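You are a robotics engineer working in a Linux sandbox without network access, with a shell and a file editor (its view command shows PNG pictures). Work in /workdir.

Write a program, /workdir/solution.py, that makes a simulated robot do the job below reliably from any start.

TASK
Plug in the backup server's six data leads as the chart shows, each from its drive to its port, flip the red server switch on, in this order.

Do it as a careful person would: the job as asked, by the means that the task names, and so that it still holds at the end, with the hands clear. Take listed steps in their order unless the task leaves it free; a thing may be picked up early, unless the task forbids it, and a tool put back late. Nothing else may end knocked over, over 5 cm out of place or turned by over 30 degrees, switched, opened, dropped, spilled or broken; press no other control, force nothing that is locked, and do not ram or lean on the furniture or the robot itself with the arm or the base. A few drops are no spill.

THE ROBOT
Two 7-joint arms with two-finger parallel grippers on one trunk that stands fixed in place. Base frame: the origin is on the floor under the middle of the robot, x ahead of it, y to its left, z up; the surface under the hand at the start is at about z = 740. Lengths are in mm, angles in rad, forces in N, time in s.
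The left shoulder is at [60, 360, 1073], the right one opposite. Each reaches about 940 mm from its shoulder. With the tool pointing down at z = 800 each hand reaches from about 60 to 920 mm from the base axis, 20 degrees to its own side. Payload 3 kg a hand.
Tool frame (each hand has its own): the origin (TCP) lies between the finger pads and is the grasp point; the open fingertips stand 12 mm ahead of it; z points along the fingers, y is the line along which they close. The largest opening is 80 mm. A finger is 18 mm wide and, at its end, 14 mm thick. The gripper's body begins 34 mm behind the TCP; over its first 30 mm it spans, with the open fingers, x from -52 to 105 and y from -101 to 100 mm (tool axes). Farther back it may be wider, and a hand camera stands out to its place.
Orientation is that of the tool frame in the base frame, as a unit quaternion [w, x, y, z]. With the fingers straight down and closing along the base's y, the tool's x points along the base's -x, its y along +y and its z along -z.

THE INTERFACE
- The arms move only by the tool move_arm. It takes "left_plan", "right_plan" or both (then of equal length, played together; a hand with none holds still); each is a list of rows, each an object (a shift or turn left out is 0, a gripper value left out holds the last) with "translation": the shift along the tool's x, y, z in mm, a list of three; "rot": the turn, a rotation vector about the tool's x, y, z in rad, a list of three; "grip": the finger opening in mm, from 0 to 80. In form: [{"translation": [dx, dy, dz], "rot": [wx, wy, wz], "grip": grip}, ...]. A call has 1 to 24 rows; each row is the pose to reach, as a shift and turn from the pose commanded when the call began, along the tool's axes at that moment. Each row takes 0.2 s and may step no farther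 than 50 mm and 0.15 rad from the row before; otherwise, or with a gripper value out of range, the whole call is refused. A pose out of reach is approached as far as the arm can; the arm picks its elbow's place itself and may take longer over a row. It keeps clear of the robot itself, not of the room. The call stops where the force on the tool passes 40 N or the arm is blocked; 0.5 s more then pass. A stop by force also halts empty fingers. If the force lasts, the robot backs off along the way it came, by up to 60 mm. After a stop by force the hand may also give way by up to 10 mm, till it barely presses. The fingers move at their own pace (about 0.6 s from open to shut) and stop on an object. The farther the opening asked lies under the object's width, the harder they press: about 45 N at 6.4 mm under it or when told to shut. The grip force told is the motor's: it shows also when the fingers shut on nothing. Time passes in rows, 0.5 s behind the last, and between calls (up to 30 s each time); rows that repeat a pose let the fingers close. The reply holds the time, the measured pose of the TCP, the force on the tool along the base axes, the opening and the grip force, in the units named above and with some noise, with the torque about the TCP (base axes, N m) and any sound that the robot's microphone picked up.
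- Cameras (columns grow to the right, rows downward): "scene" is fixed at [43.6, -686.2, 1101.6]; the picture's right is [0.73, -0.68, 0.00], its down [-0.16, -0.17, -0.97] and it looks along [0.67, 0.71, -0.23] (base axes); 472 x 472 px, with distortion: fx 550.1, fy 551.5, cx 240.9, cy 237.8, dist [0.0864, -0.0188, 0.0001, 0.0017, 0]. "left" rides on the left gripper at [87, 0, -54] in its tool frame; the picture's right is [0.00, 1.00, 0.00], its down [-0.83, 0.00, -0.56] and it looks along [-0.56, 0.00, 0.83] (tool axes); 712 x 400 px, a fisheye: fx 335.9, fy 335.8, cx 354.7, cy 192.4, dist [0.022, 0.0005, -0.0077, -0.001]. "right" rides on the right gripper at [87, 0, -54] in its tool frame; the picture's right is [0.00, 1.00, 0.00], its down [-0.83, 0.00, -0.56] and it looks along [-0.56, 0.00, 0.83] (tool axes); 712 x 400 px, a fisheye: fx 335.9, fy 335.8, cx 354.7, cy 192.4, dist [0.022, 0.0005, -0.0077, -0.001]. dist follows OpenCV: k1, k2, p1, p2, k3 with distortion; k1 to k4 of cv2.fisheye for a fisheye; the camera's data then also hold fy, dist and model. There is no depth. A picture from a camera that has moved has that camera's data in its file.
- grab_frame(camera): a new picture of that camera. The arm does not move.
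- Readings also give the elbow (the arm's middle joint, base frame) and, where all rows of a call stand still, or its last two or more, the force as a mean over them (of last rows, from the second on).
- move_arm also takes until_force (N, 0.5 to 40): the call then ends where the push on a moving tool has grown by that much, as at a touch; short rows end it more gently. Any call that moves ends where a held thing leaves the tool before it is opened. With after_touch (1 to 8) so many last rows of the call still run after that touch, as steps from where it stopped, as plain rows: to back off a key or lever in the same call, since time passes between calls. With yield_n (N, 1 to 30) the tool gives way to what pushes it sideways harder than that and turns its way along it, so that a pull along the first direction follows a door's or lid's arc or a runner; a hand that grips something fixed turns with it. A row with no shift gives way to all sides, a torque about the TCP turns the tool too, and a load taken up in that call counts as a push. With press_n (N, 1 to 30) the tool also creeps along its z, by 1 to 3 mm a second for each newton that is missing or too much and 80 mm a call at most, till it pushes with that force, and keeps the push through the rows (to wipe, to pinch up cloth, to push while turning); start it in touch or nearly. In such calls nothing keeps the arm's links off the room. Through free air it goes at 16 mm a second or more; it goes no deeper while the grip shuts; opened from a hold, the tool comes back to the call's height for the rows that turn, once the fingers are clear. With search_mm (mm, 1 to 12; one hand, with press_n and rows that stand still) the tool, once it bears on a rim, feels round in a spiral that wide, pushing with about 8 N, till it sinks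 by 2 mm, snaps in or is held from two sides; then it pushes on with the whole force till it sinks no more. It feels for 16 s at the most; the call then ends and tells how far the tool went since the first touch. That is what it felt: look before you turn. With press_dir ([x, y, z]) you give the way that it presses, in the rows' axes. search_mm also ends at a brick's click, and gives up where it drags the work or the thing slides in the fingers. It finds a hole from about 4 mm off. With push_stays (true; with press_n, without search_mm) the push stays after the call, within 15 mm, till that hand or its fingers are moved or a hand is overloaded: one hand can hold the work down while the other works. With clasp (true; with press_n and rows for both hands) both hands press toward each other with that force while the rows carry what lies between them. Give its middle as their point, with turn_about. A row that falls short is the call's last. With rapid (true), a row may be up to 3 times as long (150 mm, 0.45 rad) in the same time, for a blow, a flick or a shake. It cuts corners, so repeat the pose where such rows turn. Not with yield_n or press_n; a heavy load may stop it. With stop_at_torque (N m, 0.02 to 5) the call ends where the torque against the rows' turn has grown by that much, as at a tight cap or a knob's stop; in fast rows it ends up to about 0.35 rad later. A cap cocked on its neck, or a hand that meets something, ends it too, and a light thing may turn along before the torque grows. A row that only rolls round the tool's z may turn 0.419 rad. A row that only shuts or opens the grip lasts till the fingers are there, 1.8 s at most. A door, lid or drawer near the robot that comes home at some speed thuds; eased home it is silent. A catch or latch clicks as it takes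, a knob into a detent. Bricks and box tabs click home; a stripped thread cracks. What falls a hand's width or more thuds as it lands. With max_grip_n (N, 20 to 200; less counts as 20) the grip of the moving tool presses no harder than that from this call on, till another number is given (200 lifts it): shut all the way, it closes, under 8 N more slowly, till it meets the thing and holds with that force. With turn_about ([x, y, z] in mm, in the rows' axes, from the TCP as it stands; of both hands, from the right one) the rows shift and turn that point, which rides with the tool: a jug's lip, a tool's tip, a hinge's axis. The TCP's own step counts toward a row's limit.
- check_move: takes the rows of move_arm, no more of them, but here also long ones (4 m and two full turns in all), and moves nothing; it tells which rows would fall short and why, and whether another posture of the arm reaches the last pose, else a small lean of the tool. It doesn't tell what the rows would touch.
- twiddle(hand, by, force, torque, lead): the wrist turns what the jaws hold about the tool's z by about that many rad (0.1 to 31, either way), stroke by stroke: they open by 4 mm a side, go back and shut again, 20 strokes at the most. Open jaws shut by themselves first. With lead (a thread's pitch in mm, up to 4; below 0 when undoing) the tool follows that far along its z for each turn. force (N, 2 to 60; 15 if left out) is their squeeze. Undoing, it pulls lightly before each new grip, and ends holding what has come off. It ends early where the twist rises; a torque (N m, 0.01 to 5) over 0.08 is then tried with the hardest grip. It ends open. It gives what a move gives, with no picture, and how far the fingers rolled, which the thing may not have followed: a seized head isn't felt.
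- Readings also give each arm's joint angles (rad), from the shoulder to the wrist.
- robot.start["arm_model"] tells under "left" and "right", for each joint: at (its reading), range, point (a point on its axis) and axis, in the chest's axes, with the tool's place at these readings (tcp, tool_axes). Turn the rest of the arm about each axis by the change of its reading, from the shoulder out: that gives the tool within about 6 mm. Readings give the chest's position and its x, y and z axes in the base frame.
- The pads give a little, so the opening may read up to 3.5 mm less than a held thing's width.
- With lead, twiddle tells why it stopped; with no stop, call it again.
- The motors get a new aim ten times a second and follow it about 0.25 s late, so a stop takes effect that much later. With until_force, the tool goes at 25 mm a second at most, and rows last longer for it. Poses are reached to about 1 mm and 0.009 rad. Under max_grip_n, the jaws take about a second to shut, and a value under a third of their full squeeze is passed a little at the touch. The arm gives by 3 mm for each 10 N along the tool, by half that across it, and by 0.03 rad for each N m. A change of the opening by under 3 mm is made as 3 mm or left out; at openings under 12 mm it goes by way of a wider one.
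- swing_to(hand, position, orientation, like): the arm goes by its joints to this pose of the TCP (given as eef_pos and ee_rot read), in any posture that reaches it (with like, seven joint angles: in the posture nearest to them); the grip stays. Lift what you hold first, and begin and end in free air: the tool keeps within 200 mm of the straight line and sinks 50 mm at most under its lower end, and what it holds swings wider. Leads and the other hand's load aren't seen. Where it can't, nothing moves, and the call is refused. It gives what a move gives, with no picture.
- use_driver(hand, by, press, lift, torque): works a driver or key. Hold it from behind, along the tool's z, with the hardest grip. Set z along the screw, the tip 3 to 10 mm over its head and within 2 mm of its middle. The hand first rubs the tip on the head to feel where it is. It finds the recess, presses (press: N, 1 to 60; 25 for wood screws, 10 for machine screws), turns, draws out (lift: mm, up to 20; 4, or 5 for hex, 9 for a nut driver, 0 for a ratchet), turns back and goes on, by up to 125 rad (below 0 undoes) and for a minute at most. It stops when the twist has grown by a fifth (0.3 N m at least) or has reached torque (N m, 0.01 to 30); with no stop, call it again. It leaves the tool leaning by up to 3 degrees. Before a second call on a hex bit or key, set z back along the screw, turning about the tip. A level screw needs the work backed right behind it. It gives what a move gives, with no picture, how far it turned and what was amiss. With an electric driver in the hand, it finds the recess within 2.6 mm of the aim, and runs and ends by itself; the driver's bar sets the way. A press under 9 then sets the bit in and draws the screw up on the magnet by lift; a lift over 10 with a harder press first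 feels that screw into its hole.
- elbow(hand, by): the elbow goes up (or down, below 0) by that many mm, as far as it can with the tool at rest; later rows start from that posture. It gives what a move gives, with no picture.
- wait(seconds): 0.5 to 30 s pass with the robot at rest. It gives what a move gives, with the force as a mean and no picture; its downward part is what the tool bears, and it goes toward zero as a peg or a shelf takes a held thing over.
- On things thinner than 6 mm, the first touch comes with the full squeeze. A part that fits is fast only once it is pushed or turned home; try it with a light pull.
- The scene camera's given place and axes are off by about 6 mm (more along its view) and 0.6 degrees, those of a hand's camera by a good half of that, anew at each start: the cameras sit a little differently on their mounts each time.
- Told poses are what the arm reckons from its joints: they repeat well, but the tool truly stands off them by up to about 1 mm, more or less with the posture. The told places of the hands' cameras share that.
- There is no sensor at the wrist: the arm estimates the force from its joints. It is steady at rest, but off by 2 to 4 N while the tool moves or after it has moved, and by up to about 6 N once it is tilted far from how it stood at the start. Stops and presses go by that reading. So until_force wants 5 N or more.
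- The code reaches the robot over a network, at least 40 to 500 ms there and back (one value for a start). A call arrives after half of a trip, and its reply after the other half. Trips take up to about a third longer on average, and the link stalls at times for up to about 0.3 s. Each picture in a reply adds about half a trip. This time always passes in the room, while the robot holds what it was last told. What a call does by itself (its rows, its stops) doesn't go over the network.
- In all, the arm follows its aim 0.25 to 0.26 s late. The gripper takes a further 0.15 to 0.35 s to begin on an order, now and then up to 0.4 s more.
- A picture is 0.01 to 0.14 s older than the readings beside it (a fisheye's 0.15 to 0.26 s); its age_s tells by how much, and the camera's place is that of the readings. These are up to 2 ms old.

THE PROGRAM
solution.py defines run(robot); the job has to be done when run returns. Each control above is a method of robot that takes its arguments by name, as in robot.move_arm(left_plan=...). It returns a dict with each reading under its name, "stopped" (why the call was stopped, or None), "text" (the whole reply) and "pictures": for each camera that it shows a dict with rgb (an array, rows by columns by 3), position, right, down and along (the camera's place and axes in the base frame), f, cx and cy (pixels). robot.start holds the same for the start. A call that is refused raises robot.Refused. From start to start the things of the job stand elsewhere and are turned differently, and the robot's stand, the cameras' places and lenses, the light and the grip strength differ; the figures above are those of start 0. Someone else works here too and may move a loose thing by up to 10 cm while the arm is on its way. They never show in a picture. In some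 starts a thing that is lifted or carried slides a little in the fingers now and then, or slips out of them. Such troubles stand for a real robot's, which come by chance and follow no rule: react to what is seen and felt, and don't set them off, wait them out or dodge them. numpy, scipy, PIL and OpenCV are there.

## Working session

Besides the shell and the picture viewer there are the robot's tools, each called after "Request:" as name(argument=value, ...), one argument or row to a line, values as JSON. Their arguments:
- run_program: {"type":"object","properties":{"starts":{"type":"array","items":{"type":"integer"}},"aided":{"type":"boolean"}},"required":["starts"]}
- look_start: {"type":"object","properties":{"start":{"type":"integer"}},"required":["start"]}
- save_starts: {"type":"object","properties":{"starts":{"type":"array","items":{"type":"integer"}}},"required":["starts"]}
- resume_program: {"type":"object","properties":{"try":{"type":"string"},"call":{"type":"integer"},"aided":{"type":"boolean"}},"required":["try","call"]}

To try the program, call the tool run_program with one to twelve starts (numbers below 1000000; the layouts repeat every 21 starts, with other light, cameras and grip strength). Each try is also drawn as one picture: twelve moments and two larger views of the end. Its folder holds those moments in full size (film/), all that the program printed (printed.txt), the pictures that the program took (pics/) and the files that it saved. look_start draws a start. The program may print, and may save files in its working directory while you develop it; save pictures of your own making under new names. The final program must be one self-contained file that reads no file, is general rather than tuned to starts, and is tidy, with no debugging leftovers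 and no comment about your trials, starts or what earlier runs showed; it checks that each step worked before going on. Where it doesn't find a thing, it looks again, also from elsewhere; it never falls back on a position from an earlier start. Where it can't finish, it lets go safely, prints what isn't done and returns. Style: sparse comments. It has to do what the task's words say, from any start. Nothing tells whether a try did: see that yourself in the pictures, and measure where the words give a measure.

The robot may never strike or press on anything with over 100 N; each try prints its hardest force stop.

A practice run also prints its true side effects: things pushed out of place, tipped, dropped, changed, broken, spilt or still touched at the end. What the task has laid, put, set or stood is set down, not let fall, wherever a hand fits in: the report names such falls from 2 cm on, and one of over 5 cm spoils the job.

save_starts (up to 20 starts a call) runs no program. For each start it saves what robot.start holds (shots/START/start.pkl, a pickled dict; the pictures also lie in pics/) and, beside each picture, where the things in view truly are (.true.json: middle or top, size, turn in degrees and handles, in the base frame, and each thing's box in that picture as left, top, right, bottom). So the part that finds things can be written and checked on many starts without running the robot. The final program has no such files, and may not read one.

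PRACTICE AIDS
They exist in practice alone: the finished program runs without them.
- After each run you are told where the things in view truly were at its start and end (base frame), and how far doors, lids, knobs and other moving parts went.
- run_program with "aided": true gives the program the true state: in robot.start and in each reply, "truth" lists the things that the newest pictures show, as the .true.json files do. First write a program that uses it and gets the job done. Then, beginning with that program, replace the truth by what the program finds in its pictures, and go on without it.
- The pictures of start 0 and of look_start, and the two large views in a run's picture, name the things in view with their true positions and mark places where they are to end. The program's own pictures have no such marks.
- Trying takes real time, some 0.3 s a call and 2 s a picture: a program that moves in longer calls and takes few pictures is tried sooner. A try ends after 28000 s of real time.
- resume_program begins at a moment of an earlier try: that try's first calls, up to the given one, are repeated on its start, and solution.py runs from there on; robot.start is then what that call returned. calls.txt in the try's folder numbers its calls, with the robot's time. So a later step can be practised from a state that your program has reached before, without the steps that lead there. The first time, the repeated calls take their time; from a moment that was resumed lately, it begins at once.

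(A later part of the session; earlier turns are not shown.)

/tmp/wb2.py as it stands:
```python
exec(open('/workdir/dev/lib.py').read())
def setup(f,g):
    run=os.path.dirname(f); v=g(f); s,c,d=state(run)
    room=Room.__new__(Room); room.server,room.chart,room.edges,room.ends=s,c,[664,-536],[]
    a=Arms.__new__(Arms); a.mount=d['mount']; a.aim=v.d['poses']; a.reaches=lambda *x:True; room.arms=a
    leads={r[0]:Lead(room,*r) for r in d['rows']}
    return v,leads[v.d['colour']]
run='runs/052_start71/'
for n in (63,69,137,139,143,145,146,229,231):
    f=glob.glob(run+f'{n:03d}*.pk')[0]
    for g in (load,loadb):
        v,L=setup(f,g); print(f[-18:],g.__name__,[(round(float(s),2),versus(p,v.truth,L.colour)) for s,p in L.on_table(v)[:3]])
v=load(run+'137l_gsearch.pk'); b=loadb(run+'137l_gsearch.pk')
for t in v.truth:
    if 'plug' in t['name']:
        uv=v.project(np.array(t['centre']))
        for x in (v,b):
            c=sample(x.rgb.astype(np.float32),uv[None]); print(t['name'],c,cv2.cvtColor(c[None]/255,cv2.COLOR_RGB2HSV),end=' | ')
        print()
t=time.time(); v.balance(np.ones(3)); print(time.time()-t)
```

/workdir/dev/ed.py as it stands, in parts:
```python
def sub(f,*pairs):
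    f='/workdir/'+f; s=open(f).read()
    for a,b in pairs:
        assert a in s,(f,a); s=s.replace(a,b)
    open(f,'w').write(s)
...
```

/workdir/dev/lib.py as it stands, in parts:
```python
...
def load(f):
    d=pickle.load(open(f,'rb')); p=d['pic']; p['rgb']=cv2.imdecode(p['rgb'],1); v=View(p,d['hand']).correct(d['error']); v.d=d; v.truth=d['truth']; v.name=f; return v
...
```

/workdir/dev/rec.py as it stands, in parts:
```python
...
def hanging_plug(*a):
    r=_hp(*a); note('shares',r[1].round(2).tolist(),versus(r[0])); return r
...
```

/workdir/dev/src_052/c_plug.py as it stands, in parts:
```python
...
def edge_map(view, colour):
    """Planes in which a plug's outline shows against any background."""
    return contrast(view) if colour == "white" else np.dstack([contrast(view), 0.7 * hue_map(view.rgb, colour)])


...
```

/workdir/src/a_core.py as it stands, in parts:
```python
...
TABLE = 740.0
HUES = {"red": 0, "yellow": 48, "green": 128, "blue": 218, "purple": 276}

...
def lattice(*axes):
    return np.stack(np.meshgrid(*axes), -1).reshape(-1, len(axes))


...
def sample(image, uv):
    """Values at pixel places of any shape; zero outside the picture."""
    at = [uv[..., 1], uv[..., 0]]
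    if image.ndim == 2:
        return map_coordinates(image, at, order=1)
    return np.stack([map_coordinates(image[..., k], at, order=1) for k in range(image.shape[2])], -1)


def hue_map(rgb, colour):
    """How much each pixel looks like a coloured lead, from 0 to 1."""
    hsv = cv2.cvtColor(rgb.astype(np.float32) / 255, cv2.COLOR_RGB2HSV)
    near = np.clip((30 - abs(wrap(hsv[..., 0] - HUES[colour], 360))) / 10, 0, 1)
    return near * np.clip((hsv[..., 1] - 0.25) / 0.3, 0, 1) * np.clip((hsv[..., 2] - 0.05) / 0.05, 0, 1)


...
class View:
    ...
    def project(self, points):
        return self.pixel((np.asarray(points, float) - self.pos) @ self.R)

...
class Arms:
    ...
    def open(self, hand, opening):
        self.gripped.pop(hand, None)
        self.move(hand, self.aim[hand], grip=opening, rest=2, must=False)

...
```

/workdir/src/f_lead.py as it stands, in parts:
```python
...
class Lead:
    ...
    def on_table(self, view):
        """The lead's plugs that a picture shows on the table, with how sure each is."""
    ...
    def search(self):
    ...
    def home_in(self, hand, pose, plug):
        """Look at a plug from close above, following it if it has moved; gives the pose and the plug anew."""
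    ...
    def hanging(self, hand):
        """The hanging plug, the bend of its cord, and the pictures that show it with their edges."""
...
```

View /workdir/v/a.png

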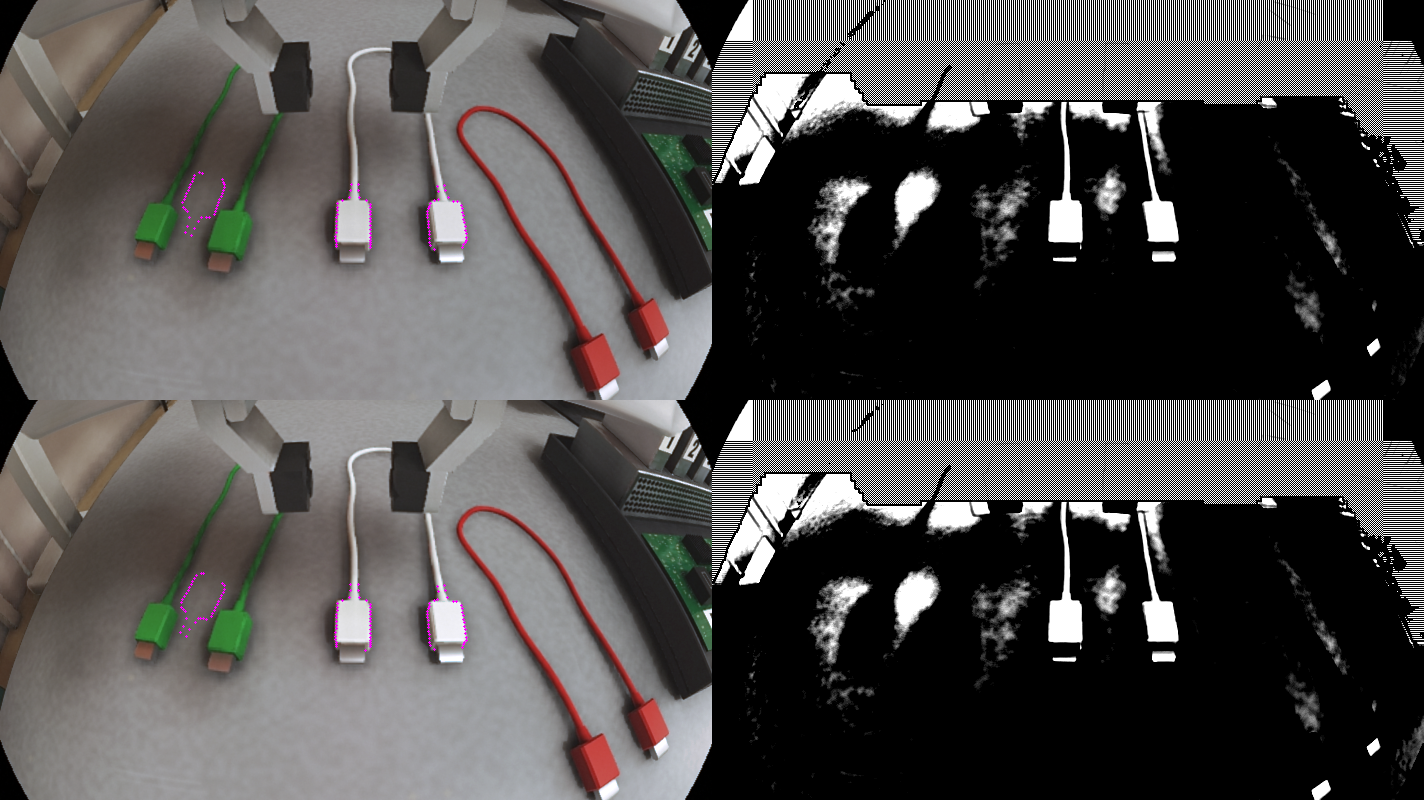

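```bash
cd /workdir; python3 - <<'E'
exec(open('dev/ed.py').read())
sub('src/a_core.py',('"green": 128, "blue": 218','"green": 123, "blue": 221'))
E
cat > /tmp/wb4.py <<'E'
exec(open('/tmp/wb2.py').read().split("run='runs")[0])
part=int(sys.argv[1])
runs=sorted(glob.glob('runs/052*')+['runs/048_start45','runs/048_start49','runs/048_start43','runs/048_start54'])[part::2]
for run in runs:
    res={'t':[[],[]],'h':[[],[]],'w':[[],[]]}; ph=[]
    for f in sorted(glob.glob(run+'/*home_in.pk'))[:8]:
        for k,g in enumerate((load,loadb)):
            v,L=setup(f,g); pl=L.on_table(v); res['w' if L.colour=='white' else 't'][k].append(pl[0][0] if pl else 0)
    fs=[f for f in sorted(glob.glob(run+'/*hanging.pk')) if '_whang' not in f]
    trip=[fs[i:i+3] for i in range(0,len(fs)-2,3)][::max(1,len(fs)//15)][:6]
    for tr in trip:
        for k,g in enumerate((load,loadb)):
            vs=[g(f) for f in tr]; c=vs[0].d['colour']
            p,sh=hanging_plug([(v,hue_map(v.rgb,c)) for v in vs],[(v,edge_map(v,c)) for v in vs],vs[0].d['spot'],(60,60,48))
            res['h'][k].append(sh.mean())
            if k and c=='purple' and sh.mean()>0.8:
                m=np.median(sample(vs[0].rgb.astype(np.float32),vs[0].project(p.origin+lattice([-2,0,2],[-2,0,2],[-4,0,4]))),0); ph.append(cv2.cvtColor(m[None,None]/255,cv2.COLOR_RGB2HSV)[0,0,0])
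    print(run[5:],*[f"{n}:{np.array(r[0])}->{np.array(r[1])}" for n,r in res.items()],np.array(ph),flush=True)
E
python3 /tmp/wb4.py 0 > /tmp/wb4_0.txt & python3 /tmp/wb4.py 1 > /tmp/wb4_1.txt; wait; cat /tmp/wb4_?.txt; sed -n 440,510p runs/052_start121/log.txt | cut -c1-260
```

```text
048_start43 t:[0.99 0.97 0.85 0.94 0.8  1.   0.96]->[0.99 0.96 0.9  0.96 0.87 0.99 0.97] h:[0.85 0.91 0.95 0.92 0.9  0.91]->[0.86 0.91 0.95 0.91 0.9  0.89] w:[0.85]->[0.85] [271.5]
048_start49 t:[0.94 1.   0.98 0.99 0.99]->[0.98 1.   0.93 0.99 0.98] h:[0.88 0.96 0.83 0.96 0.95 0.89]->[0.88 0.97 0.82 0.95 0.95 0.89] w:[0.84]->[0.85] [273.]
052_start115 t:[0.98 0.9  0.95 0.86 0.96 0.98]->[0.97 0.91 0.97 0.9  0.96 0.98] h:[0.92 0.89 0.92 0.96 0.91]->[0.92 0.88 0.92 0.96 0.9 ] w:[0.92]->[0.92] [272.61]
052_start139 t:[0.   0.99 0.93 0.73 0.95 0.87 0.83]->[0.   0.99 0.97 0.92 0.98 0.96 0.93] h:[0.88 0.94 0.94 0.75 0.88 0.95]->[0.9  0.94 0.93 0.75 0.87 0.96] w:[0.96]->[0.96] [274.56]
052_start66 t:[0.99 0.96 0.97 0.99 0.98]->[0.99 0.95 0.98 0.98 0.99] h:[0.88 0.95 0.8  0.9  0.93 0.9 ]->[0.88 0.95 0.8  0.91 0.93 0.9 ] w:[0.92]->[0.92] [274.27]
052_start71 t:[0.99]->[0.99] h:[0.87 0.91 0.86 0.51 0.55 0.46]->[0.91 0.91 0.87 0.93 0.67 0.94] w:[0 0 0 0 0 0 0]->[0.86 0.84 0.83 0.85 0.9  0.91 0.85] [274.99 270.76]
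052_start74 t:[0.98 0.99 0.86 0.98 0.92]->[0.98 0.99 0.88 0.98 0.94] h:[0.9  0.94 0.93 0.93 0.95]->[0.9  0.94 0.93 0.93 0.95] w:[0.86]->[0.86] [269.73]
052_start79 t:[0.98 0.95 0.78 1.   0.99]->[0.97 0.95 0.89 1.   0.99] h:[0.9  0.93 0.88 0.95 0.9  0.87]->[0.9  0.93 0.87 0.95 0.9  0.87] w:[0.81]->[0.82] [268.21]
048_start45 t:[0.99 0.93 0.94 0.93 0.83 0.85 0.83]->[0.99 0.95 0.97 0.96 0.99 0.97 0.99] h:[0.9  0.89 0.86 0.9  0.92 0.91]->[0.9  0.9  0.86 0.9  0.92 0.92] w:[0.91]->[0.91] [263.92]
048_start54 t:[0.99 0.9  0.91 0.93 0.98]->[0.98 0.84 0.96 0.98 0.98] h:[0.94 0.94 0.91 0.9  0.87 0.95]->[0.94 0.94 0.92 0.91 0.87 0.95] w:[0.92]->[0.92] [264.72]
052_start121 t:[0.97 0.97 0.88 0.98 1.  ]->[0.98 0.97 0.87 0.98 0.99] h:[0.81 0.94 0.87 0.91 0.88 0.89]->[0.81 0.94 0.87 0.9  0.89 0.89] w:[0.87]->[0.88] [270.51]
052_start64 t:[1.   0.89 0.94 0.81 0.99 0.95]->[0.99 0.88 0.97 0.89 0.99 0.97] h:[0.86 0.96 0.88 0.89 0.89]->[0.87 0.95 0.87 0.88 0.89] w:[0.88]->[0.88] [272.39]
052_start70 t:[0.99 0.99 0.85 0.98 0.99]->[0.98 0.99 0.91 0.98 0.99] h:[0.9  0.87 0.87 0.95 0.95 0.86]->[0.9  0.87 0.86 0.95 0.95 0.86] w:[0.86]->[0.87] [273.98]
052_start72 t:[0.99 0.98 0.93 0.84 0.95 0.93 0.95]->[0.98 0.95 0.96 0.95 0.97 0.99 0.99] h:[0.88 0.94 0.88 0.91 0.85 0.8 ]->[0.88 0.94 0.88 0.91 0.84 0.82] w:[0.91]->[0.91] [274.03]
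052_start75 t:[0.99 0.93 0.92 0.96 0.98]->[0.98 0.91 0.96 0.97 0.99] h:[0.89 0.96 0.89 0.93 0.93 0.9 ]->[0.89 0.95 0.89 0.94 0.93 0.89] w:[0.94]->[0.94] [266.81]
052_start98 t:[0.99 0.96 0.88 0.91 0.98]->[0.97 0.91 0.93 0.99 0.98] h:[0.5  0.91 0.95 0.9  0.89 0.91]->[0.56 0.92 0.95 0.91 0.9  0.92] w:[0.79]->[0.79] [269.53]
   # PRESS left {'press_n': 28, 'search_mm': 2.5} True depth 9.2
 776.1 yleave move l p[687  -6 876] hd-87 ln50 w30.0 F[-2 -1  2] el[ 299  242 1262] q[ 0.5  0.7 -0.1  1.7  1.4  0.8 -2.1] stops so far: 1, the hardest at 40 N
 785.0 yrise move l p[ 686    6 1070] hd-87 ln50 w30.0 F[-2 -3  1] el[ 238  277 1334] q[ 0.5  0.4 -0.1  1.7  1.1  0.9 -1.8] stops so far: 1, the hardest at 40 N
 788.5 yrise swin l p[ 470  350 1070] hd-0 ln8 w30.0 F[ 0 -1  1] el[  35  361 1399] q[ 0.  -0.3 -0.   2.4 -0.   1.2  0. ] stops so far: 1, the hardest at 40 N
 791.7 yto_port move r p[ 482 -100 1017] hd3 ln10 w12.0 F[-2 -1 -2] el[  15 -219 1364] q[-0.7 -0.5  1.2  2.4  0.5  0.8  0.1] stops so far: 1, the hardest at 40 N
   # FOLLOW 121 n 345 d [ 0.  -0.1 -0. ] [ 0. -0. -0.] yaw -0.03 
 794.3 yto_port move r p[ 481 -101  878] hd3 ln48 w12.0 F[-1 -3 -2] el[  99 -136 1308] q[-1.5 -0.6  2.3  2.7  0.5 -0.5  0.5] stops so far: 1, the hardest at 40 N
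 796.7 yto_port move r p[551 -97 827] hd3 ln48 w12.0 F[ 0 -2  0] el[ 162 -107 1253] q[-1.8 -0.8  2.4  2.5  0.3 -0.6  0.6] stops so far: 1, the hardest at 40 N
   # HELD 122 right off [ 1.  -1.  -0.9] lean 48 w 12.0 True d[-2.9 -0.6 -1.6] yaw-0 tilt0/1
   # PORT [0.1 0.1]
 798.6 yinsert move r p[551 -97 815] hd3 ln48 w12.0 F[ 0 -2  0] el[ 142  -82 1223] q[-1.6 -0.9  2.3  2.5  0.  -0.6  1. ] right hand out of reach, approached as far as the arm can: row 3 (row 3: joint 6 at its end (1 is at the shoulder); short by 5.0 mm and 0.0
   # SETBACK insert a move ended early: out of reach
 800.0 ywithdraw move l p[ 470  350 1070] hd-0 ln8 w30.0 F[0 0 1] el[  35  361 1399] q[ 0.  -0.3 -0.   2.4 -0.   1.2  0. ] stops so far: 1, the hardest at 40 N
 801.6 yrise move l p[ 470  350 1070] hd-0 ln8 w30.0 F[0 0 1] el[  35  361 1399] q[ 0.  -0.3 -0.   2.4 -0.   1.2  0. ] stops so far: 1, the hardest at 40 N
 802.6 yrise swin l p[ 470  350 1070] hd-0 ln8 w30.0 F[0 0 1] el[  35  361 1399] q[ 0.  -0.3 -0.   2.4 -0.   1.2  0. ] stops so far: 1, the hardest at 40 N
 804.5 ywithdraw move r p[550 -96 929] hd3 ln48 w12.0 F[ 0  0 -2] el[  96 -142 1313] q[-1.4 -0.6  2.   2.6 -0.  -0.4  0.8] stops so far: 1, the hardest at 40 N
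 806.9 yto_port move r p[ 480 -101 1017] hd3 ln10 w12.0 F[ 0 -2 -2] el[  48 -280 1389] q[-0.4 -0.3  1.   2.4  0.2  0.7  0.3] stops so far: 1, the hardest at 40 N
   # FOLLOW 123 n 334 d [0.7 0.2 0.5] [0.7 0.3 0.5] yaw -0.03 
 809.4 yto_port move r p[ 481 -101  877] hd4 ln48 w12.0 F[-1 -2  0] el[  59 -105 1278] q[-1.3 -0.8  2.   2.7  0.  -0.5  1. ] stops so far: 1, the hardest at 40 N
 811.9 yto_port move r p[550 -97 827] hd4 ln48 w12.0 F[ 0  0 -1] el[ 133  -81 1225] q[-1.6 -0.9  2.2  2.5 -0.1 -0.6  1.1] stops so far: 1, the hardest at 40 N
   # HELD 124 right off [ 0.8 -0.8 -0.8] lean 48 w 12.0 True d[-2.5 -0.8 -1.9] yaw-0 tilt0/1
   # PORT [-0.  -0.1]
 814.2 yinsert move r p[550 -97 811] hd3 ln48 w12.0 F[-2 -1 -1] el[ 132  -72 1209] q[-1.6 -1.   2.2  2.5 -0.1 -0.6  1.1] stops so far: 1, the hardest at 40 N
 815.4 ypress move r p[550 -97 812] hd3 ln48 w12.0 F[-2 -1 -1] el[ 132  -72 1210] q[-1.6 -1.   2.2  2.5 -0.1 -0.6  1.1] right hand out of reach, approached as far as the arm can: row 1 (row 1: joint 6 at its end (1 is at the shoulder); short by 0.0 mm and 0.0 
 816.7 ypress move r p[550 -97 812] hd3 ln48 w12.0 F[-2 -1 -1] el[ 132  -72 1209] q[-1.6 -1.   2.2  2.5 -0.1 -0.6  1.1] stops so far: 1, the hardest at 40 N
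   # PRESS right {'press_n': 25} False depth -4.8
 829.5 ypress move r p[549 -97 812] hd3 ln48 w12.0 F[-2 -2 -1] el[ 131  -72 1210] q[-1.6 -1.   2.2  2.5 -0.1 -0.6  1.1] right hand out of reach, approached as far as the arm can: row 1, 2, 3, 4, 5, 6, 7, 8 (row 1: joint 6 at its end (1 is at the shoulder); sho
 830.8 ypress move r p[549 -97 812] hd3 ln48 w12.0 F[-2 -2 -1] el[ 131  -72 1210] q[-1.6 -1.   2.2  2.5 -0.1 -0.6  1.1] stops so far: 1, the hardest at 40 N
   # PRESS right {'press_n': 28, 'search_mm': 2.5} False depth -4.6
 832.6 yinsert move r p[551 -97 826] hd4 ln48 w12.0 F[-3 -2 -1] el[ 132  -78 1221] q[-1.6 -0.9  2.2  2.5 -0.1 -0.6  1.1] stops so far: 1, the hardest at 40 N
   # HELD 125 right off [-0.2 -0.7 -1.3] lean 48 w 12.0 True d[-2.1 -0.4 -1.5] yaw-0 tilt0/1
   # PORT [ 0.1 -0.1]
 834.3 yinsert move r p[548 -98 819] hd3 ln48 w12.0 F[-2 -2 -3] el[ 132  -75 1216] q[-1.6 -1.   2.2  2.5 -0.1 -0.6  1.1] right hand out of reach, approached as far as the arm can: row 2 (row 2: joint 6 at its end (1 is at the shoulder); short by 4.0 mm and 0.0
   # SETBACK insert a move ended early: out of reach
 835.7 ywithdraw move l p[ 470  350 1070] hd-0 ln8 w30.0 F[0 1 2] el[  35  361 1399] q[ 0.  -0.3 -0.   2.4 -0.   1.2  0. ] stops so far: 1, the hardest at 40 N
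 837.3 yrise move l p[ 470  350 1070] hd-0 ln8 w30.0 F[0 1 2] el[  35  361 1399] q[ 0.  -0.3 -0.   2.4 -0.   1.2  0. ] stops so far: 1, the hardest at 40 N
 838.3 yrise swin l p[ 470  350 1070] hd-0 ln8 w30.0 F[0 1 1] el[  35  361 1399] q[ 0.  -0.3 -0.   2.4 -0.   1.2  0. ] stops so far: 1, the hardest at 40 N
 840.3 ywithdraw move r p[548 -98 930] hd3 ln48 w12.0 F[ 1 -2 -3] el[  92 -137 1309] q[-1.4 -0.6  1.9  2.6 -0.1 -0.4  0.9] stops so far: 1, the hardest at 40 N
 842.8 yto_port move r p[ 480 -101 1017] hd3 ln10 w12.0 F[-1 -1 -2] el[  53 -288 1392] q[-0.3 -0.3  0.9  2.4  0.2  0.7  0.4] stops so far: 1, the hardest at 40 N
   # FOLLOW 126 n 346 d [0.5 0.  0.2] [0.5 0.1 0.2] yaw -0.04 
 845.3 yto_port move r p[ 480 -100  877] hd3 ln48 w12.0 F[ 1 -1 -2] el[  45  -99 1268] q[-1.2 -0.8  1.9  2.7 -0.1 -0.5  1.1] stops so far: 1, the hardest at 40 N
 847.7 yto_port move r p[549 -97 826] hd3 ln48 w12.0 F[-3 -1  0] el[ 122  -74 1217] q[-1.5 -1.   2.1  2.5 -0.2 -0.5  1.2] stops so far: 1, the hardest at 40 N
   # HELD 127 right off [-0.3 -0.7 -1.2] lean 48 w 12.0 True d[-2.  -0.5 -1.3] yaw0 tilt0/1
   # PORT [0. 0.]
 849.9 yinsert move r p[549 -97 809] hd3 ln48 w12.0 F[-2 -2  0] el[ 124  -66 1199] q[-1.6 -1.   2.2  2.5 -0.1 -0.6  1.2] stops so far: 1, the hardest at 40 N
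 851.7 ypress move r p[548 -97 802] hd3 ln48 w12.0 F[-6 -3 15] el[ 124  -62 1191] q[-1.6 -1.   2.2  2.5 -0.1 -0.6  1.2] right hand out of reach, approached as far as the arm can: row 5 (row 5: joint 6 at its end (1 is at the shoulder); short by 0.0 mm and 0.0 
 852.9 ypress move r p[548 -97 802] hd3 ln48 w12.0 F[-2 -3  8] el[ 132  -68 1201] q[-1.6 -1.   2.2  2.5 -0.  -0.6  1.1] stops so far: 1, the hardest at 40 N
   # PRESS right {'press_n': 25} False depth 4.9
 866.7 ypress move r p[546 -97 802] hd2 ln49 w12.0 F[ 7 -1  5] el[ 129  -67 1199] q[-1.6 -1.   2.2  2.5 -0.  -0.6  1.1] right hand out of reach, approached as far as the arm can: row 8 (row 8: joint 6 at its end (1 is at the shoulder); short by 0.0 mm and 0.0 
 867.9 ypress move r p[546 -97 802] hd2 ln49 w12.0 F[ 2 -3  9] el[ 133  -70 1204] q[-1.6 -1.   2.3  2.5  0.1 -0.6  1. ] stops so far: 1, the hardest at 40 N
   # PRESS right {'press_n': 28, 'search_mm': 2.5} False depth 5.7
 868.9 ypress move r p[546 -97 802] hd2 ln49 w12.0 F[ 2 -3  8] el[ 133  -70 1204] q[-1.6 -1.   2.3  2.5  0.1 -0.6  1. ] right hand out of reach, approached as far as the arm can: row 1 (row 1: joint 6 at its end (1 is at the shoulder); short by 1.0 mm and 0.03
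 870.0 ypress move r p[546 -97 802] hd2 ln49 w12.0 F[ 2 -2  8] el[ 133  -70 1204] q[-1.6 -1.   2.3  2.5  0.1 -0.6  1. ] stops so far: 1, the hardest at 40 N
   # PRESS right {'press_n': 30} False depth 5.7
 871.0 ypress move r p[546 -97 802] hd2 ln49 w12.0 F[ 2 -3  8] el[ 133  -70 1204] q[-1.6 -1.   2.3  2.5  0.1 -0.6  1. ] right hand out of reach, approached as far as the arm can: row 1 (row 1: joint 6 at its end (1 is at the shoulder); short by 2.0 mm and 0.05
 872.2 ypress move r p[546 -97 801] hd2 ln49 w12.0 F[ 2 -3  8] el[ 133  -70 1204] q[-1.6 -1.   2.3  2.5  0.1 -0.6  1. ] stops so far: 1, the hardest at 40 N
   # PRESS right {'press_n': 30} False depth 5.8
 873.2 ypress move r p[546 -97 801] hd2 ln49 w12.0 F[ 2 -2  8] el[ 133  -70 1204] q[-1.6 -1.   2.3  2.5  0.1 -0.6  1. ] right hand out of reach, approached as far as the arm can: row 1 (row 1: joint 6 at its end (1 is at the shoulder); short by 2.0 mm and 0.08
 874.5 ypress move r p[546 -97 801] hd2 ln49 w12.0 F[ 2 -2  8] el[ 133  -70 1204] q[-1.6 -1.   2.3  2.5  0.1 -0.6  1. ] stops so far: 1, the hardest at 40 N
   # PRESS right {'press_n': 30} False depth 5.8
 876.5 yinsert move r p[548 -97 824] hd3 ln48 w12.0 F[-2  0 -2] el[ 134  -81 1226] q[-1.6 -0.9  2.2  2.5  0.  -0.6  1. ] stops so far: 1, the hardest at 40 N
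   # HELD 128 right off [-0.4 -0.6 -1.7] lean 48 w 12.0 True d[-2.3 -0.4 -1.1] yaw1 tilt0/3
   # PORT [ 0.1 -0.2]
 878.4 yinsert move r p[545 -98 814] hd3 ln48 w12.0 F[-1  0 -1] el[ 139  -80 1222] q[-1.6 -0.9  2.3  2.5  0.1 -0.6  0.9] right hand out of reach, approached as far as the arm can: row 3 (row 3: joint 6 at its end (1 is at the shoulder); short by 8.0 mm and 0.0
   # SETBACK insert a move ended early: out of reach
 879.8 ywithdraw move l p[ 470  350 1070] hd-0 ln8 w30.0 F[-2  1  3] el[  35  361 1399] q[ 0.  -0.3 -0.   2.4 -0.   1.2  0. ] stops so far: 1, the hardest at 40 N
 881.4 yrise move l p[ 470  350 1070] hd-0 ln8 w30.0 F[-2  1  3] el[  35  361 1399] q[ 0.  -0.3 -0.   2.4 -0.   1.2  0. ] stops so far: 1, the hardest at 40 N
 882.3 yrise swin l p[ 470  350 1070] hd-0 ln8 w30.0 F[-2  1  3] el[  35  361 1399] q[ 0.  -0.3 -0.   2.4 -0.   1.2  0. ] stops so far: 1, the hardest at 40 N
 884.3 ywithdraw move r p[545 -98 930] hd3 ln48 w12.0 F[-1 -3 -2] el[  92 -143 1315] q[-1.4 -0.6  2.   2.6  0.  -0.4  0.8] stops so far: 1, the hardest at 40 N
 886.7 yto_port move r p[ 480 -101 1016] hd3 ln10 w12.0 F[-1  0 -2] el[  48 -280 1389] q[-0.4 -0.3  1.   2.4  0.2  0.7  0.3] stops so far: 1, the hardest at 40 N
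   # FOLLOW 129 n 337 d [0.5 0.  0.2] [0.4 0.1 0.2] yaw -0.03 
```

```bash
cd /workdir; sed -i 's/"purple": 276/"purple": 272/' src/a_core.py; sed -n 510,535p runs/052_start121/log.txt | cut -c1-200; cat > /tmp/j6.py <<'E'
import glob,re
rows=[]
for run in sorted(glob.glob('runs/04[789]*')+glob.glob('runs/052*')):
    L=open(run+'/log.txt').read().split('\n')
    for i,l in enumerate(L):
        if 'to_port move' in l and 'HELD' in L[i+1]:
            q=[float(x) for x in re.search(r'q\[([^]]*)\]',l).group(1).split()]
            rows.append((q[5] if abs(q[4])<0.8 else 9,run[5:],re.sub(r' +',' ',l.split('stops')[0]),'OUT' if any('joint 6' in x for x in L[i:i+8]) else ''))
rows.sort()
print(len(rows))
for r in rows[:45]: print(*r[1:])
E
python3 /tmp/j6.py; python3 - <<'E'
import pickle,glob
f=glob.glob('/workdir/shots/*/start.pkl')[0]; d=pickle.load(open(f,'rb'))
for j in d['arm_model']['right']['joints'] if isinstance(d['arm_model']['right'],dict) and 'joints' in d['arm_model']['right'] else [d['arm_model']['right']]: print(j)
E
```

```text
   # FOLLOW 129 n 337 d [0.5 0.  0.2] [0.4 0.1 0.2] yaw -0.03 
 889.2 yto_port move r p[ 480 -101  876] hd3 ln48 w12.0 F[-1 -1 -2] el[  60 -109 1281] q[-1.3 -0.7  2.   2.7  0.1 -0.5  0.9] stops so far: 1, the hardest at 40 N
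 891.6 yto_port move r p[550 -97 826] hd3 ln48 w12.0 F[-1 -1  0] el[ 135  -84 1230] q[-1.6 -0.9  2.2  2.5  0.  -0.6  1. ] stops so far: 1, the hardest at 40 N
   # HELD 130 right off [-0.2 -0.8 -1.6] lean 47 w 12.0 True d[-2.9 -0.2 -0.8] yaw-0 tilt1/3
   # PORT [0.2 0.2]
 894.0 yinsert move r p[550 -96 809] hd4 ln48 w12.0 F[ 0 -1  0] el[ 143  -79 1217] q[-1.6 -0.9  2.3  2.5  0.  -0.6  1. ] stops so far: 1, the hardest at 40 N
 895.2 ypress move r p[550 -97 806] hd3 ln48 w12.0 F[-3 -2 18] el[ 143  -76 1212] q[-1.6 -1.   2.3  2.5  0.  -0.6  1. ] right hand out of reach, approached as far as the arm can: row 2 (row 2: joint 6
 896.3 ypress move r p[550 -97 806] hd3 ln48 w12.0 F[ 1 -1  7] el[ 143  -77 1214] q[-1.6 -1.   2.3  2.5  0.  -0.6  1. ] stops so far: 1, the hardest at 40 N
   # PRESS right {'press_n': 25} False depth 0.6
 904.6 ypress move r p[547 -97 798] hd3 ln47 w12.0 F[-1 -2 -1] el[ 144  -76 1210] q[-1.6 -1.   2.3  2.5  0.  -0.6  1. ] right hand out of reach, approached as far as the arm can: row 8 (row 8: joint 6
 905.8 ypress move r p[547 -97 798] hd3 ln47 w12.0 F[-1 -3  4] el[ 144  -75 1210] q[-1.6 -1.   2.3  2.5  0.  -0.6  1. ] stops so far: 1, the hardest at 40 N
   # PRESS right {'press_n': 28, 'search_mm': 2.5} True depth 9.4
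 908.0 yleave move r p[547 -97 798] hd3 ln47 w26.0 F[-1 -2 -2] el[ 144  -75 1210] q[-1.6 -1.   2.3  2.5  0.  -0.6  1. ] stops so far: 1, the hardest at 40 N
 920.7 yrise move r p[ 495  -99 1067] hd3 ln47 w26.0 F[-2 -2 -2] el[ -28 -235 1362] q[-0.5 -0.6  1.1  2.7  0.1  0.   0.6] stops so far: 1, the hardest at 40 N
 923.5 yrise swin r p[ 470 -428 1070] hd0 ln8 w26.0 F[-1 -2  1] el[  41 -358 1399] q[-0.2 -0.3 -0.   2.4 -0.   1.2 -0.2] stops so far: 1, the hardest at 40 N
   # LEAD red
 924.7 rpick swin l p[ 470  350 1070] hd-0 ln8 w30.0 F[-1 -1  1] el[  35  361 1399] q[ 0.  -0.3 -0.   2.4 -0.   1.2  0. ] stops so far: 1, the hardest at 40 N
 925.7 rpick swin r p[ 471 -427 1070] hd0 ln8 w26.0 F[-1 -2  1] el[  41 -357 1399] q[-0.2 -0.3 -0.   2.4 -0.   1.2 -0.1] stops so far: 1, the hardest at 40 N
   # TABLE 131 [(0.96, [569.0, 107.0], 'd[ 0.8 -0.4  0.1] yaw2 tilt90/90'), (0.93, [608.0, 107.0], 'd[ 0.6 -0.8  0. ] yaw4 tilt90/90')]
   # TABLE 132 [(0.69, [610.0, 110.0], 'd[ 2.3  2.  -0.1] yaw-3 tilt90/90')]
 931.5 rpick swin l p[ 606  147 1040] hd47 ln0 w30.0 F[-3  0  1] el[ 180  318 1374] q[ 0.3  0.1  0.1  2.  -0.   1.   1.2] stops so far: 1, the hardest at 40 N
 932.9 rpick move l p[ 606  147 1040] hd47 ln0 w25.0 F[-2 -1  1] el[ 179  318 1374] q[ 0.3  0.1  0.1  2.  -0.   1.   1.2] stops so far: 1, the hardest at 40 N
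 935.0 rhome_in move l p[607 148 834] hd47 ln0 w25.0 F[ 0  1 -1] el[ 264  282 1316] q[ 0.4  0.5  0.   2.1 -0.   0.6  1.2] stops so far: 1, the hardest at 40 N
   # TABLE 133 [(0.98, [607.0, 109.0], 'd[-0.   0.8  0.6] yaw1 tilt90/90'), (0.97, [569.0, 108.0], 'd[0.3 0.9 0.8] yaw-0 tilt90/90')]
 938.3 rpick move l p[608 147 776] hd45 ln0 w15.0 F[-1  0  0] el[ 292  272 1285] q[ 0.4  0.6  0.   2.1 -0.   0.5  1.2] stops so far: 1, the hardest at 40 N
 940.9 rpick move l p[608 147 753] hd45 ln0 w15.0 F[-1  1  2] el[ 303  268 1271] q[ 0.4  0.7  0.   2.  -0.   0.4  1.2] stops so far: 1, the hardest at 40 N
259
049_start100  729.9 yto_port move r p[550 -97 828] hd3 ln48 w11.2 F[1 0 1] el[ 160 -107 1253] q[-1.7 -0.8 2.4 2.5 0.2 -0.6 0.7]  OUT
052_start121  796.7 yto_port move r p[551 -97 827] hd3 ln48 w12.0 F[ 0 -2 0] el[ 162 -107 1253] q[-1.8 -0.8 2.4 2.5 0.3 -0.6 0.6]  OUT
052_start121  811.9 yto_port move r p[550 -97 827] hd4 ln48 w12.0 F[ 0 0 -1] el[ 133 -81 1225] q[-1.6 -0.9 2.2 2.5 -0.1 -0.6 1.1]  OUT
052_start121  891.6 yto_port move r p[550 -97 826] hd3 ln48 w12.0 F[-1 -1 0] el[ 135 -84 1230] q[-1.6 -0.9 2.2 2.5 0. -0.6 1. ]  OUT
047_start73  978.1 yto_port move r p[ 615 -107 828] hd4 ln47 w11.4 F[-1 0 1] el[ 195 -109 1232] q[ 1.3 0.9 -0.8 2.3 -0.1 -0.5 0.9]  
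049_start100  802.5 yto_port move r p[549 -97 828] hd3 ln48 w11.2 F[1 1 3] el[ 136 -86 1234] q[-1.6 -0.9 2.2 2.5 -0. -0.5 1. ]  
049_start101  710.2 yto_port move r p[618 -77 830] hd6 ln46 w11.3 F[ 0 -2 2] el[ 194 -110 1235] q[ 1.3 0.9 -0.8 2.3 -0.1 -0.5 0.9]  
049_start122  860.5 yto_port move r p[622 -78 828] hd6 ln47 w11.2 F[ 1 1 -1] el[ 193 -104 1226] q[ 1.3 0.9 -0.8 2.3 -0.1 -0.5 0.9]  
049_start79  696.0 yto_port move r p[552 -97 829] hd3 ln47 w11.9 F[ 0 -2 1] el[ 155 -103 1251] q[-1.7 -0.8 2.4 2.5 0.2 -0.5 0.8]  
049_start81  790.5 yto_port move r p[574 -82 829] hd2 ln47 w11.3 F[1 2 0] el[ 138 -80 1222] q[-1.6 -0.9 2.2 2.4 -0.1 -0.5 1.1]  
049_start94 1043.3 yto_port move r p[ 620 -106 824] hd4 ln47 w12.0 F[0 3 0] el[ 201 -111 1231] q[ 1.3 0.9 -0.8 2.3 -0.1 -0.5 0.9]  
049_start99  735.3 yto_port move r p[ 595 -137 828] hd-2 ln48 w12.0 F[-1 2 3] el[ 183 -106 1238] q[-1.8 -0.9 2.3 2.4 0.1 -0.5 0.9]  
052_start115  835.9 yto_port move r p[ 619 -107 827] hd4 ln47 w11.9 F[0 3 0] el[ 192 -102 1224] q[ 1.3 0.9 -0.9 2.3 -0.2 -0.5 1. ]  
052_start121  847.7 yto_port move r p[549 -97 826] hd3 ln48 w12.0 F[-3 -1 0] el[ 122 -74 1217] q[-1.5 -1. 2.1 2.5 -0.2 -0.5 1.2]  OUT
052_start79  681.1 yto_port move r p[551 -97 829] hd3 ln47 w11.9 F[ 0 -2 0] el[ 148 -98 1247] q[-1.7 -0.8 2.3 2.5 0.1 -0.5 0.8]  OUT
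047_start77 1127.0 rto_port move r p[655 -43 828] hd9 ln47 w12.0 F[-1 1 1] el[ 220 -119 1225] q[ 1.2 0.9 -0.7 2.1 -0. -0.4 0.8]  
048_start45  934.6 yto_port move r p[ 613 -102 827] hd-3 ln47 w11.9 F[ 0 -1 -1] el[ 168 -88 1218] q[ 1.4 0.9 -0.9 2.3 -0.1 -0.4 1.1]  
048_start49  893.8 yto_port move r p[618 -73 828] hd3 ln48 w12.0 F[ 0 0 -2] el[ 180 -95 1222] q[ 1.4 0.9 -0.8 2.3 -0. -0.4 1. ]  
048_start58 1136.1 rto_port move r p[544 -18 827] hd3 ln48 w11.0 F[-1 -2 0] el[ 93 -67 1212] q[-1.4 -1. 2.2 2.4 -0.1 -0.4 1.2]  
049_start100  990.4 rto_port move r p[544 -18 829] hd3 ln47 w11.2 F[2 0 2] el[ 94 -69 1218] q[-1.4 -1. 2.1 2.4 -0.1 -0.4 1.2]  
049_start65  892.3 yto_port move r p[614 -95 829] hd0 ln47 w12.0 F[-3 2 -2] el[ 169 -86 1213] q[ 1.4 1. -1. 2.3 -0.4 -0.4 1.3]  
052_start121 1065.8 rto_port move r p[544 -17 828] hd3 ln47 w11.0 F[-1 -1 -3] el[ 94 -68 1215] q[ 1.7 1. -1. 2.4 -0.3 -0.4 1.4]  
052_start66  908.2 yto_port move r p[ 613 -102 829] hd-3 ln46 w12.2 F[0 0 0] el[ 169 -91 1223] q[ 1.4 0.9 -1. 2.3 -0.2 -0.4 1.2]  
052_start70  705.7 yto_port move r p[618 -72 828] hd3 ln47 w11.2 F[ 1 0 -2] el[ 175 -91 1218] q[ 1.4 0.9 -0.9 2.3 -0.2 -0.4 1.1]  
052_start74  482.0 wto_port move l p[502 16 829] hd-4 ln47 w11.4 F[-3 -2 -2] el[ 53 66 1214] q[-1.3 -1. 2. 2.5 -0.3 -0.4 1.5]  
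052_start75  713.1 yto_port move r p[553 -76 828] hd-5 ln47 w12.0 F[-1 2 -2] el[ 114 -79 1230] q[-1.5 -0.9 2.3 2.4 0.3 -0.4 0.9]  
052_start98 1009.7 rto_port move r p[655 -44 827] hd9 ln47 w12.0 F[ 0 -1 -3] el[ 218 -117 1222] q[ 1.2 0.9 -0.7 2.1 -0. -0.4 0.8]  
047_start46  428.0 wto_port move l p[584 -61 829] hd-11 ln47 w11.6 F[-3 0 0] el[ 139 75 1211] q[ 1.5 1. -0.8 2.1 -0.1 -0.3 1. ]  
047_start46  827.1 yto_port move r p[ 577 -101 829] hd-11 ln47 w11.2 F[-3 -2 3] el[ 119 -75 1220] q[-1.5 -1. 2.1 2.4 -0.1 -0.3 1.3]  
047_start73  768.7 gto_port move r p[609 14 828] hd4 ln48 w12.0 F[0 0 2] el[ 146 -74 1204] q[ 1.5 1. -0.9 2.1 -0.2 -0.3 1.3]  
047_start73 1210.5 rto_port move r p[613 -26 828] hd4 ln46 w12.0 F[-2 0 1] el[ 163 -86 1218] q[ 1.4 0.9 -0.9 2.2 -0.2 -0.3 1.2]  
047_start77  717.3 gto_port move r p[647 -4 828] hd9 ln47 w12.0 F[-2 2 1] el[ 199 -100 1213] q[ 1.3 0.9 -0.8 2.1 -0.1 -0.3 1. ]  
047_start78  916.5 rto_port move r p[596 -58 829] hd-2 ln47 w12.0 F[-2 -1 0] el[ 141 -78 1217] q[ 1.5 1. -1. 2.3 -0.2 -0.3 1.2]  
047_start80 1260.8 rto_port move r p[612 2 827] hd6 ln45 w12.0 F[ 0 -2 -1] el[ 163 -85 1215] q[ 1.4 1. -0.9 2.1 -0.4 -0.3 1.3]  
047_start97  797.6 yto_port move r p[664 -89 828] hd-3 ln47 w11.9 F[ 0 1 -2] el[ 206 -103 1213] q[ 1.3 0.9 -0.9 2.1 -0.1 -0.3 1.1]  
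048_start43  902.6 yto_port move r p[617 -9 826] hd7 ln47 w12.0 F[-1 1 -1] el[ 169 -86 1214] q[ 1.4 0.9 -0.9 2.1 -0.2 -0.3 1.1]  
048_start49 1102.1 rto_port move r p[612 6 827] hd3 ln47 w12.0 F[0 0 0] el[ 152 -77 1208] q[ 1.5 1. -0.9 2.1 -0.3 -0.3 1.3]  
048_start53  374.4 wto_port move l p[503 16 828] hd-3 ln47 w11.3 F[ 0 -2 2] el[ 66 74 1230] q[-1.4 -0.9 2.2 2.5 0.2 -0.3 1. ]  
048_start54  457.9 wto_port move l p[555 -35 828] hd-5 ln48 w12.0 F[ 1 1 -1] el[ 96 64 1206] q[ 1.7 1. -1. 2.2 -0.2 -0.3 1.3]  
048_start54  838.5 yto_port move r p[549 -76 829] hd-5 ln47 w11.0 F[-2 1 2] el[ 95 -68 1216] q[-1.4 -1. 2.1 2.4 -0.3 -0.3 1.5]  
048_start58  511.4 gto_port move r p[542 22 827] hd3 ln47 w12.0 F[ 1 -1 0] el[ 87 -66 1213] q[ 1.7 1. -1. 2.3 -0.2 -0.3 1.4]  
048_start60  901.5 rto_port move r p[570 -2 828] hd2 ln47 w12.2 F[ 2 1 -3] el[ 115 -72 1217] q[ 1.6 1. -0.9 2.3 -0.1 -0.3 1.2]  
048_start61 1003.2 yto_port move r p[627 -88 828] hd-5 ln48 w12.2 F[-4 -2 -1] el[ 163 -79 1205] q[ 1.5 1. -1. 2.2 -0.3 -0.3 1.3]  
048_start68  819.7 yto_port move r p[615 -85 829] hd-2 ln45 w12.1 F[0 0 0] el[ 174 -98 1231] q[ 1.4 0.9 -0.9 2.3 -0.1 -0.3 1. ]  
049_start100  555.5 gto_port move r p[541 23 828] hd3 ln47 w11.2 F[0 1 3] el[ 84 -65 1211] q[ 1.7 1. -1. 2.3 -0.3 -0.3 1.4]  
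{'at': [0.09355, -0.13125, 0.05498, 2.26526, 0.00925, 1.00897, 0.1419], 'range': [[-2.86234, 2.86234], [-1.72788, 1.72788], [-2.86234, 2.86234], [0.10472, 3.03687], [-2.86234, 2.86234], [-0.57596, 3.12414], [-3.64774, 2.07694]], 'point': [[60.0, -360.0, 0.0], [60.0, -360.0, 0.0], [18.8, -363.9, 313.3], [99.7, -351.7, 324.1], [464.5, -298.3, 188.7], [464.5, -298.3, 188.7], [551.4, -285.7, 81.6]], 'axis': [[0.0, 0.0, 1.0], [-0.0935, 0.9956, 0.0], [-0.1303, -0.0122, 0.9914], [-0.1475, 0.989, -0.0072], [0.8368, 0.1209, -0.5341], [-0.1427, 0.9898, 0.0006], [-0.0015, 0.0004, -1.0]], 'slides': [False, False, False, False, False, False, False], 'tcp': [551.3, -285.7, -18.4], 'tool_axes': [[-1.0, -0.0013, 0.0015], [-0.0013, 1.0, 0.0004], [-0.0015, 0.0004, -1.0]]}
```

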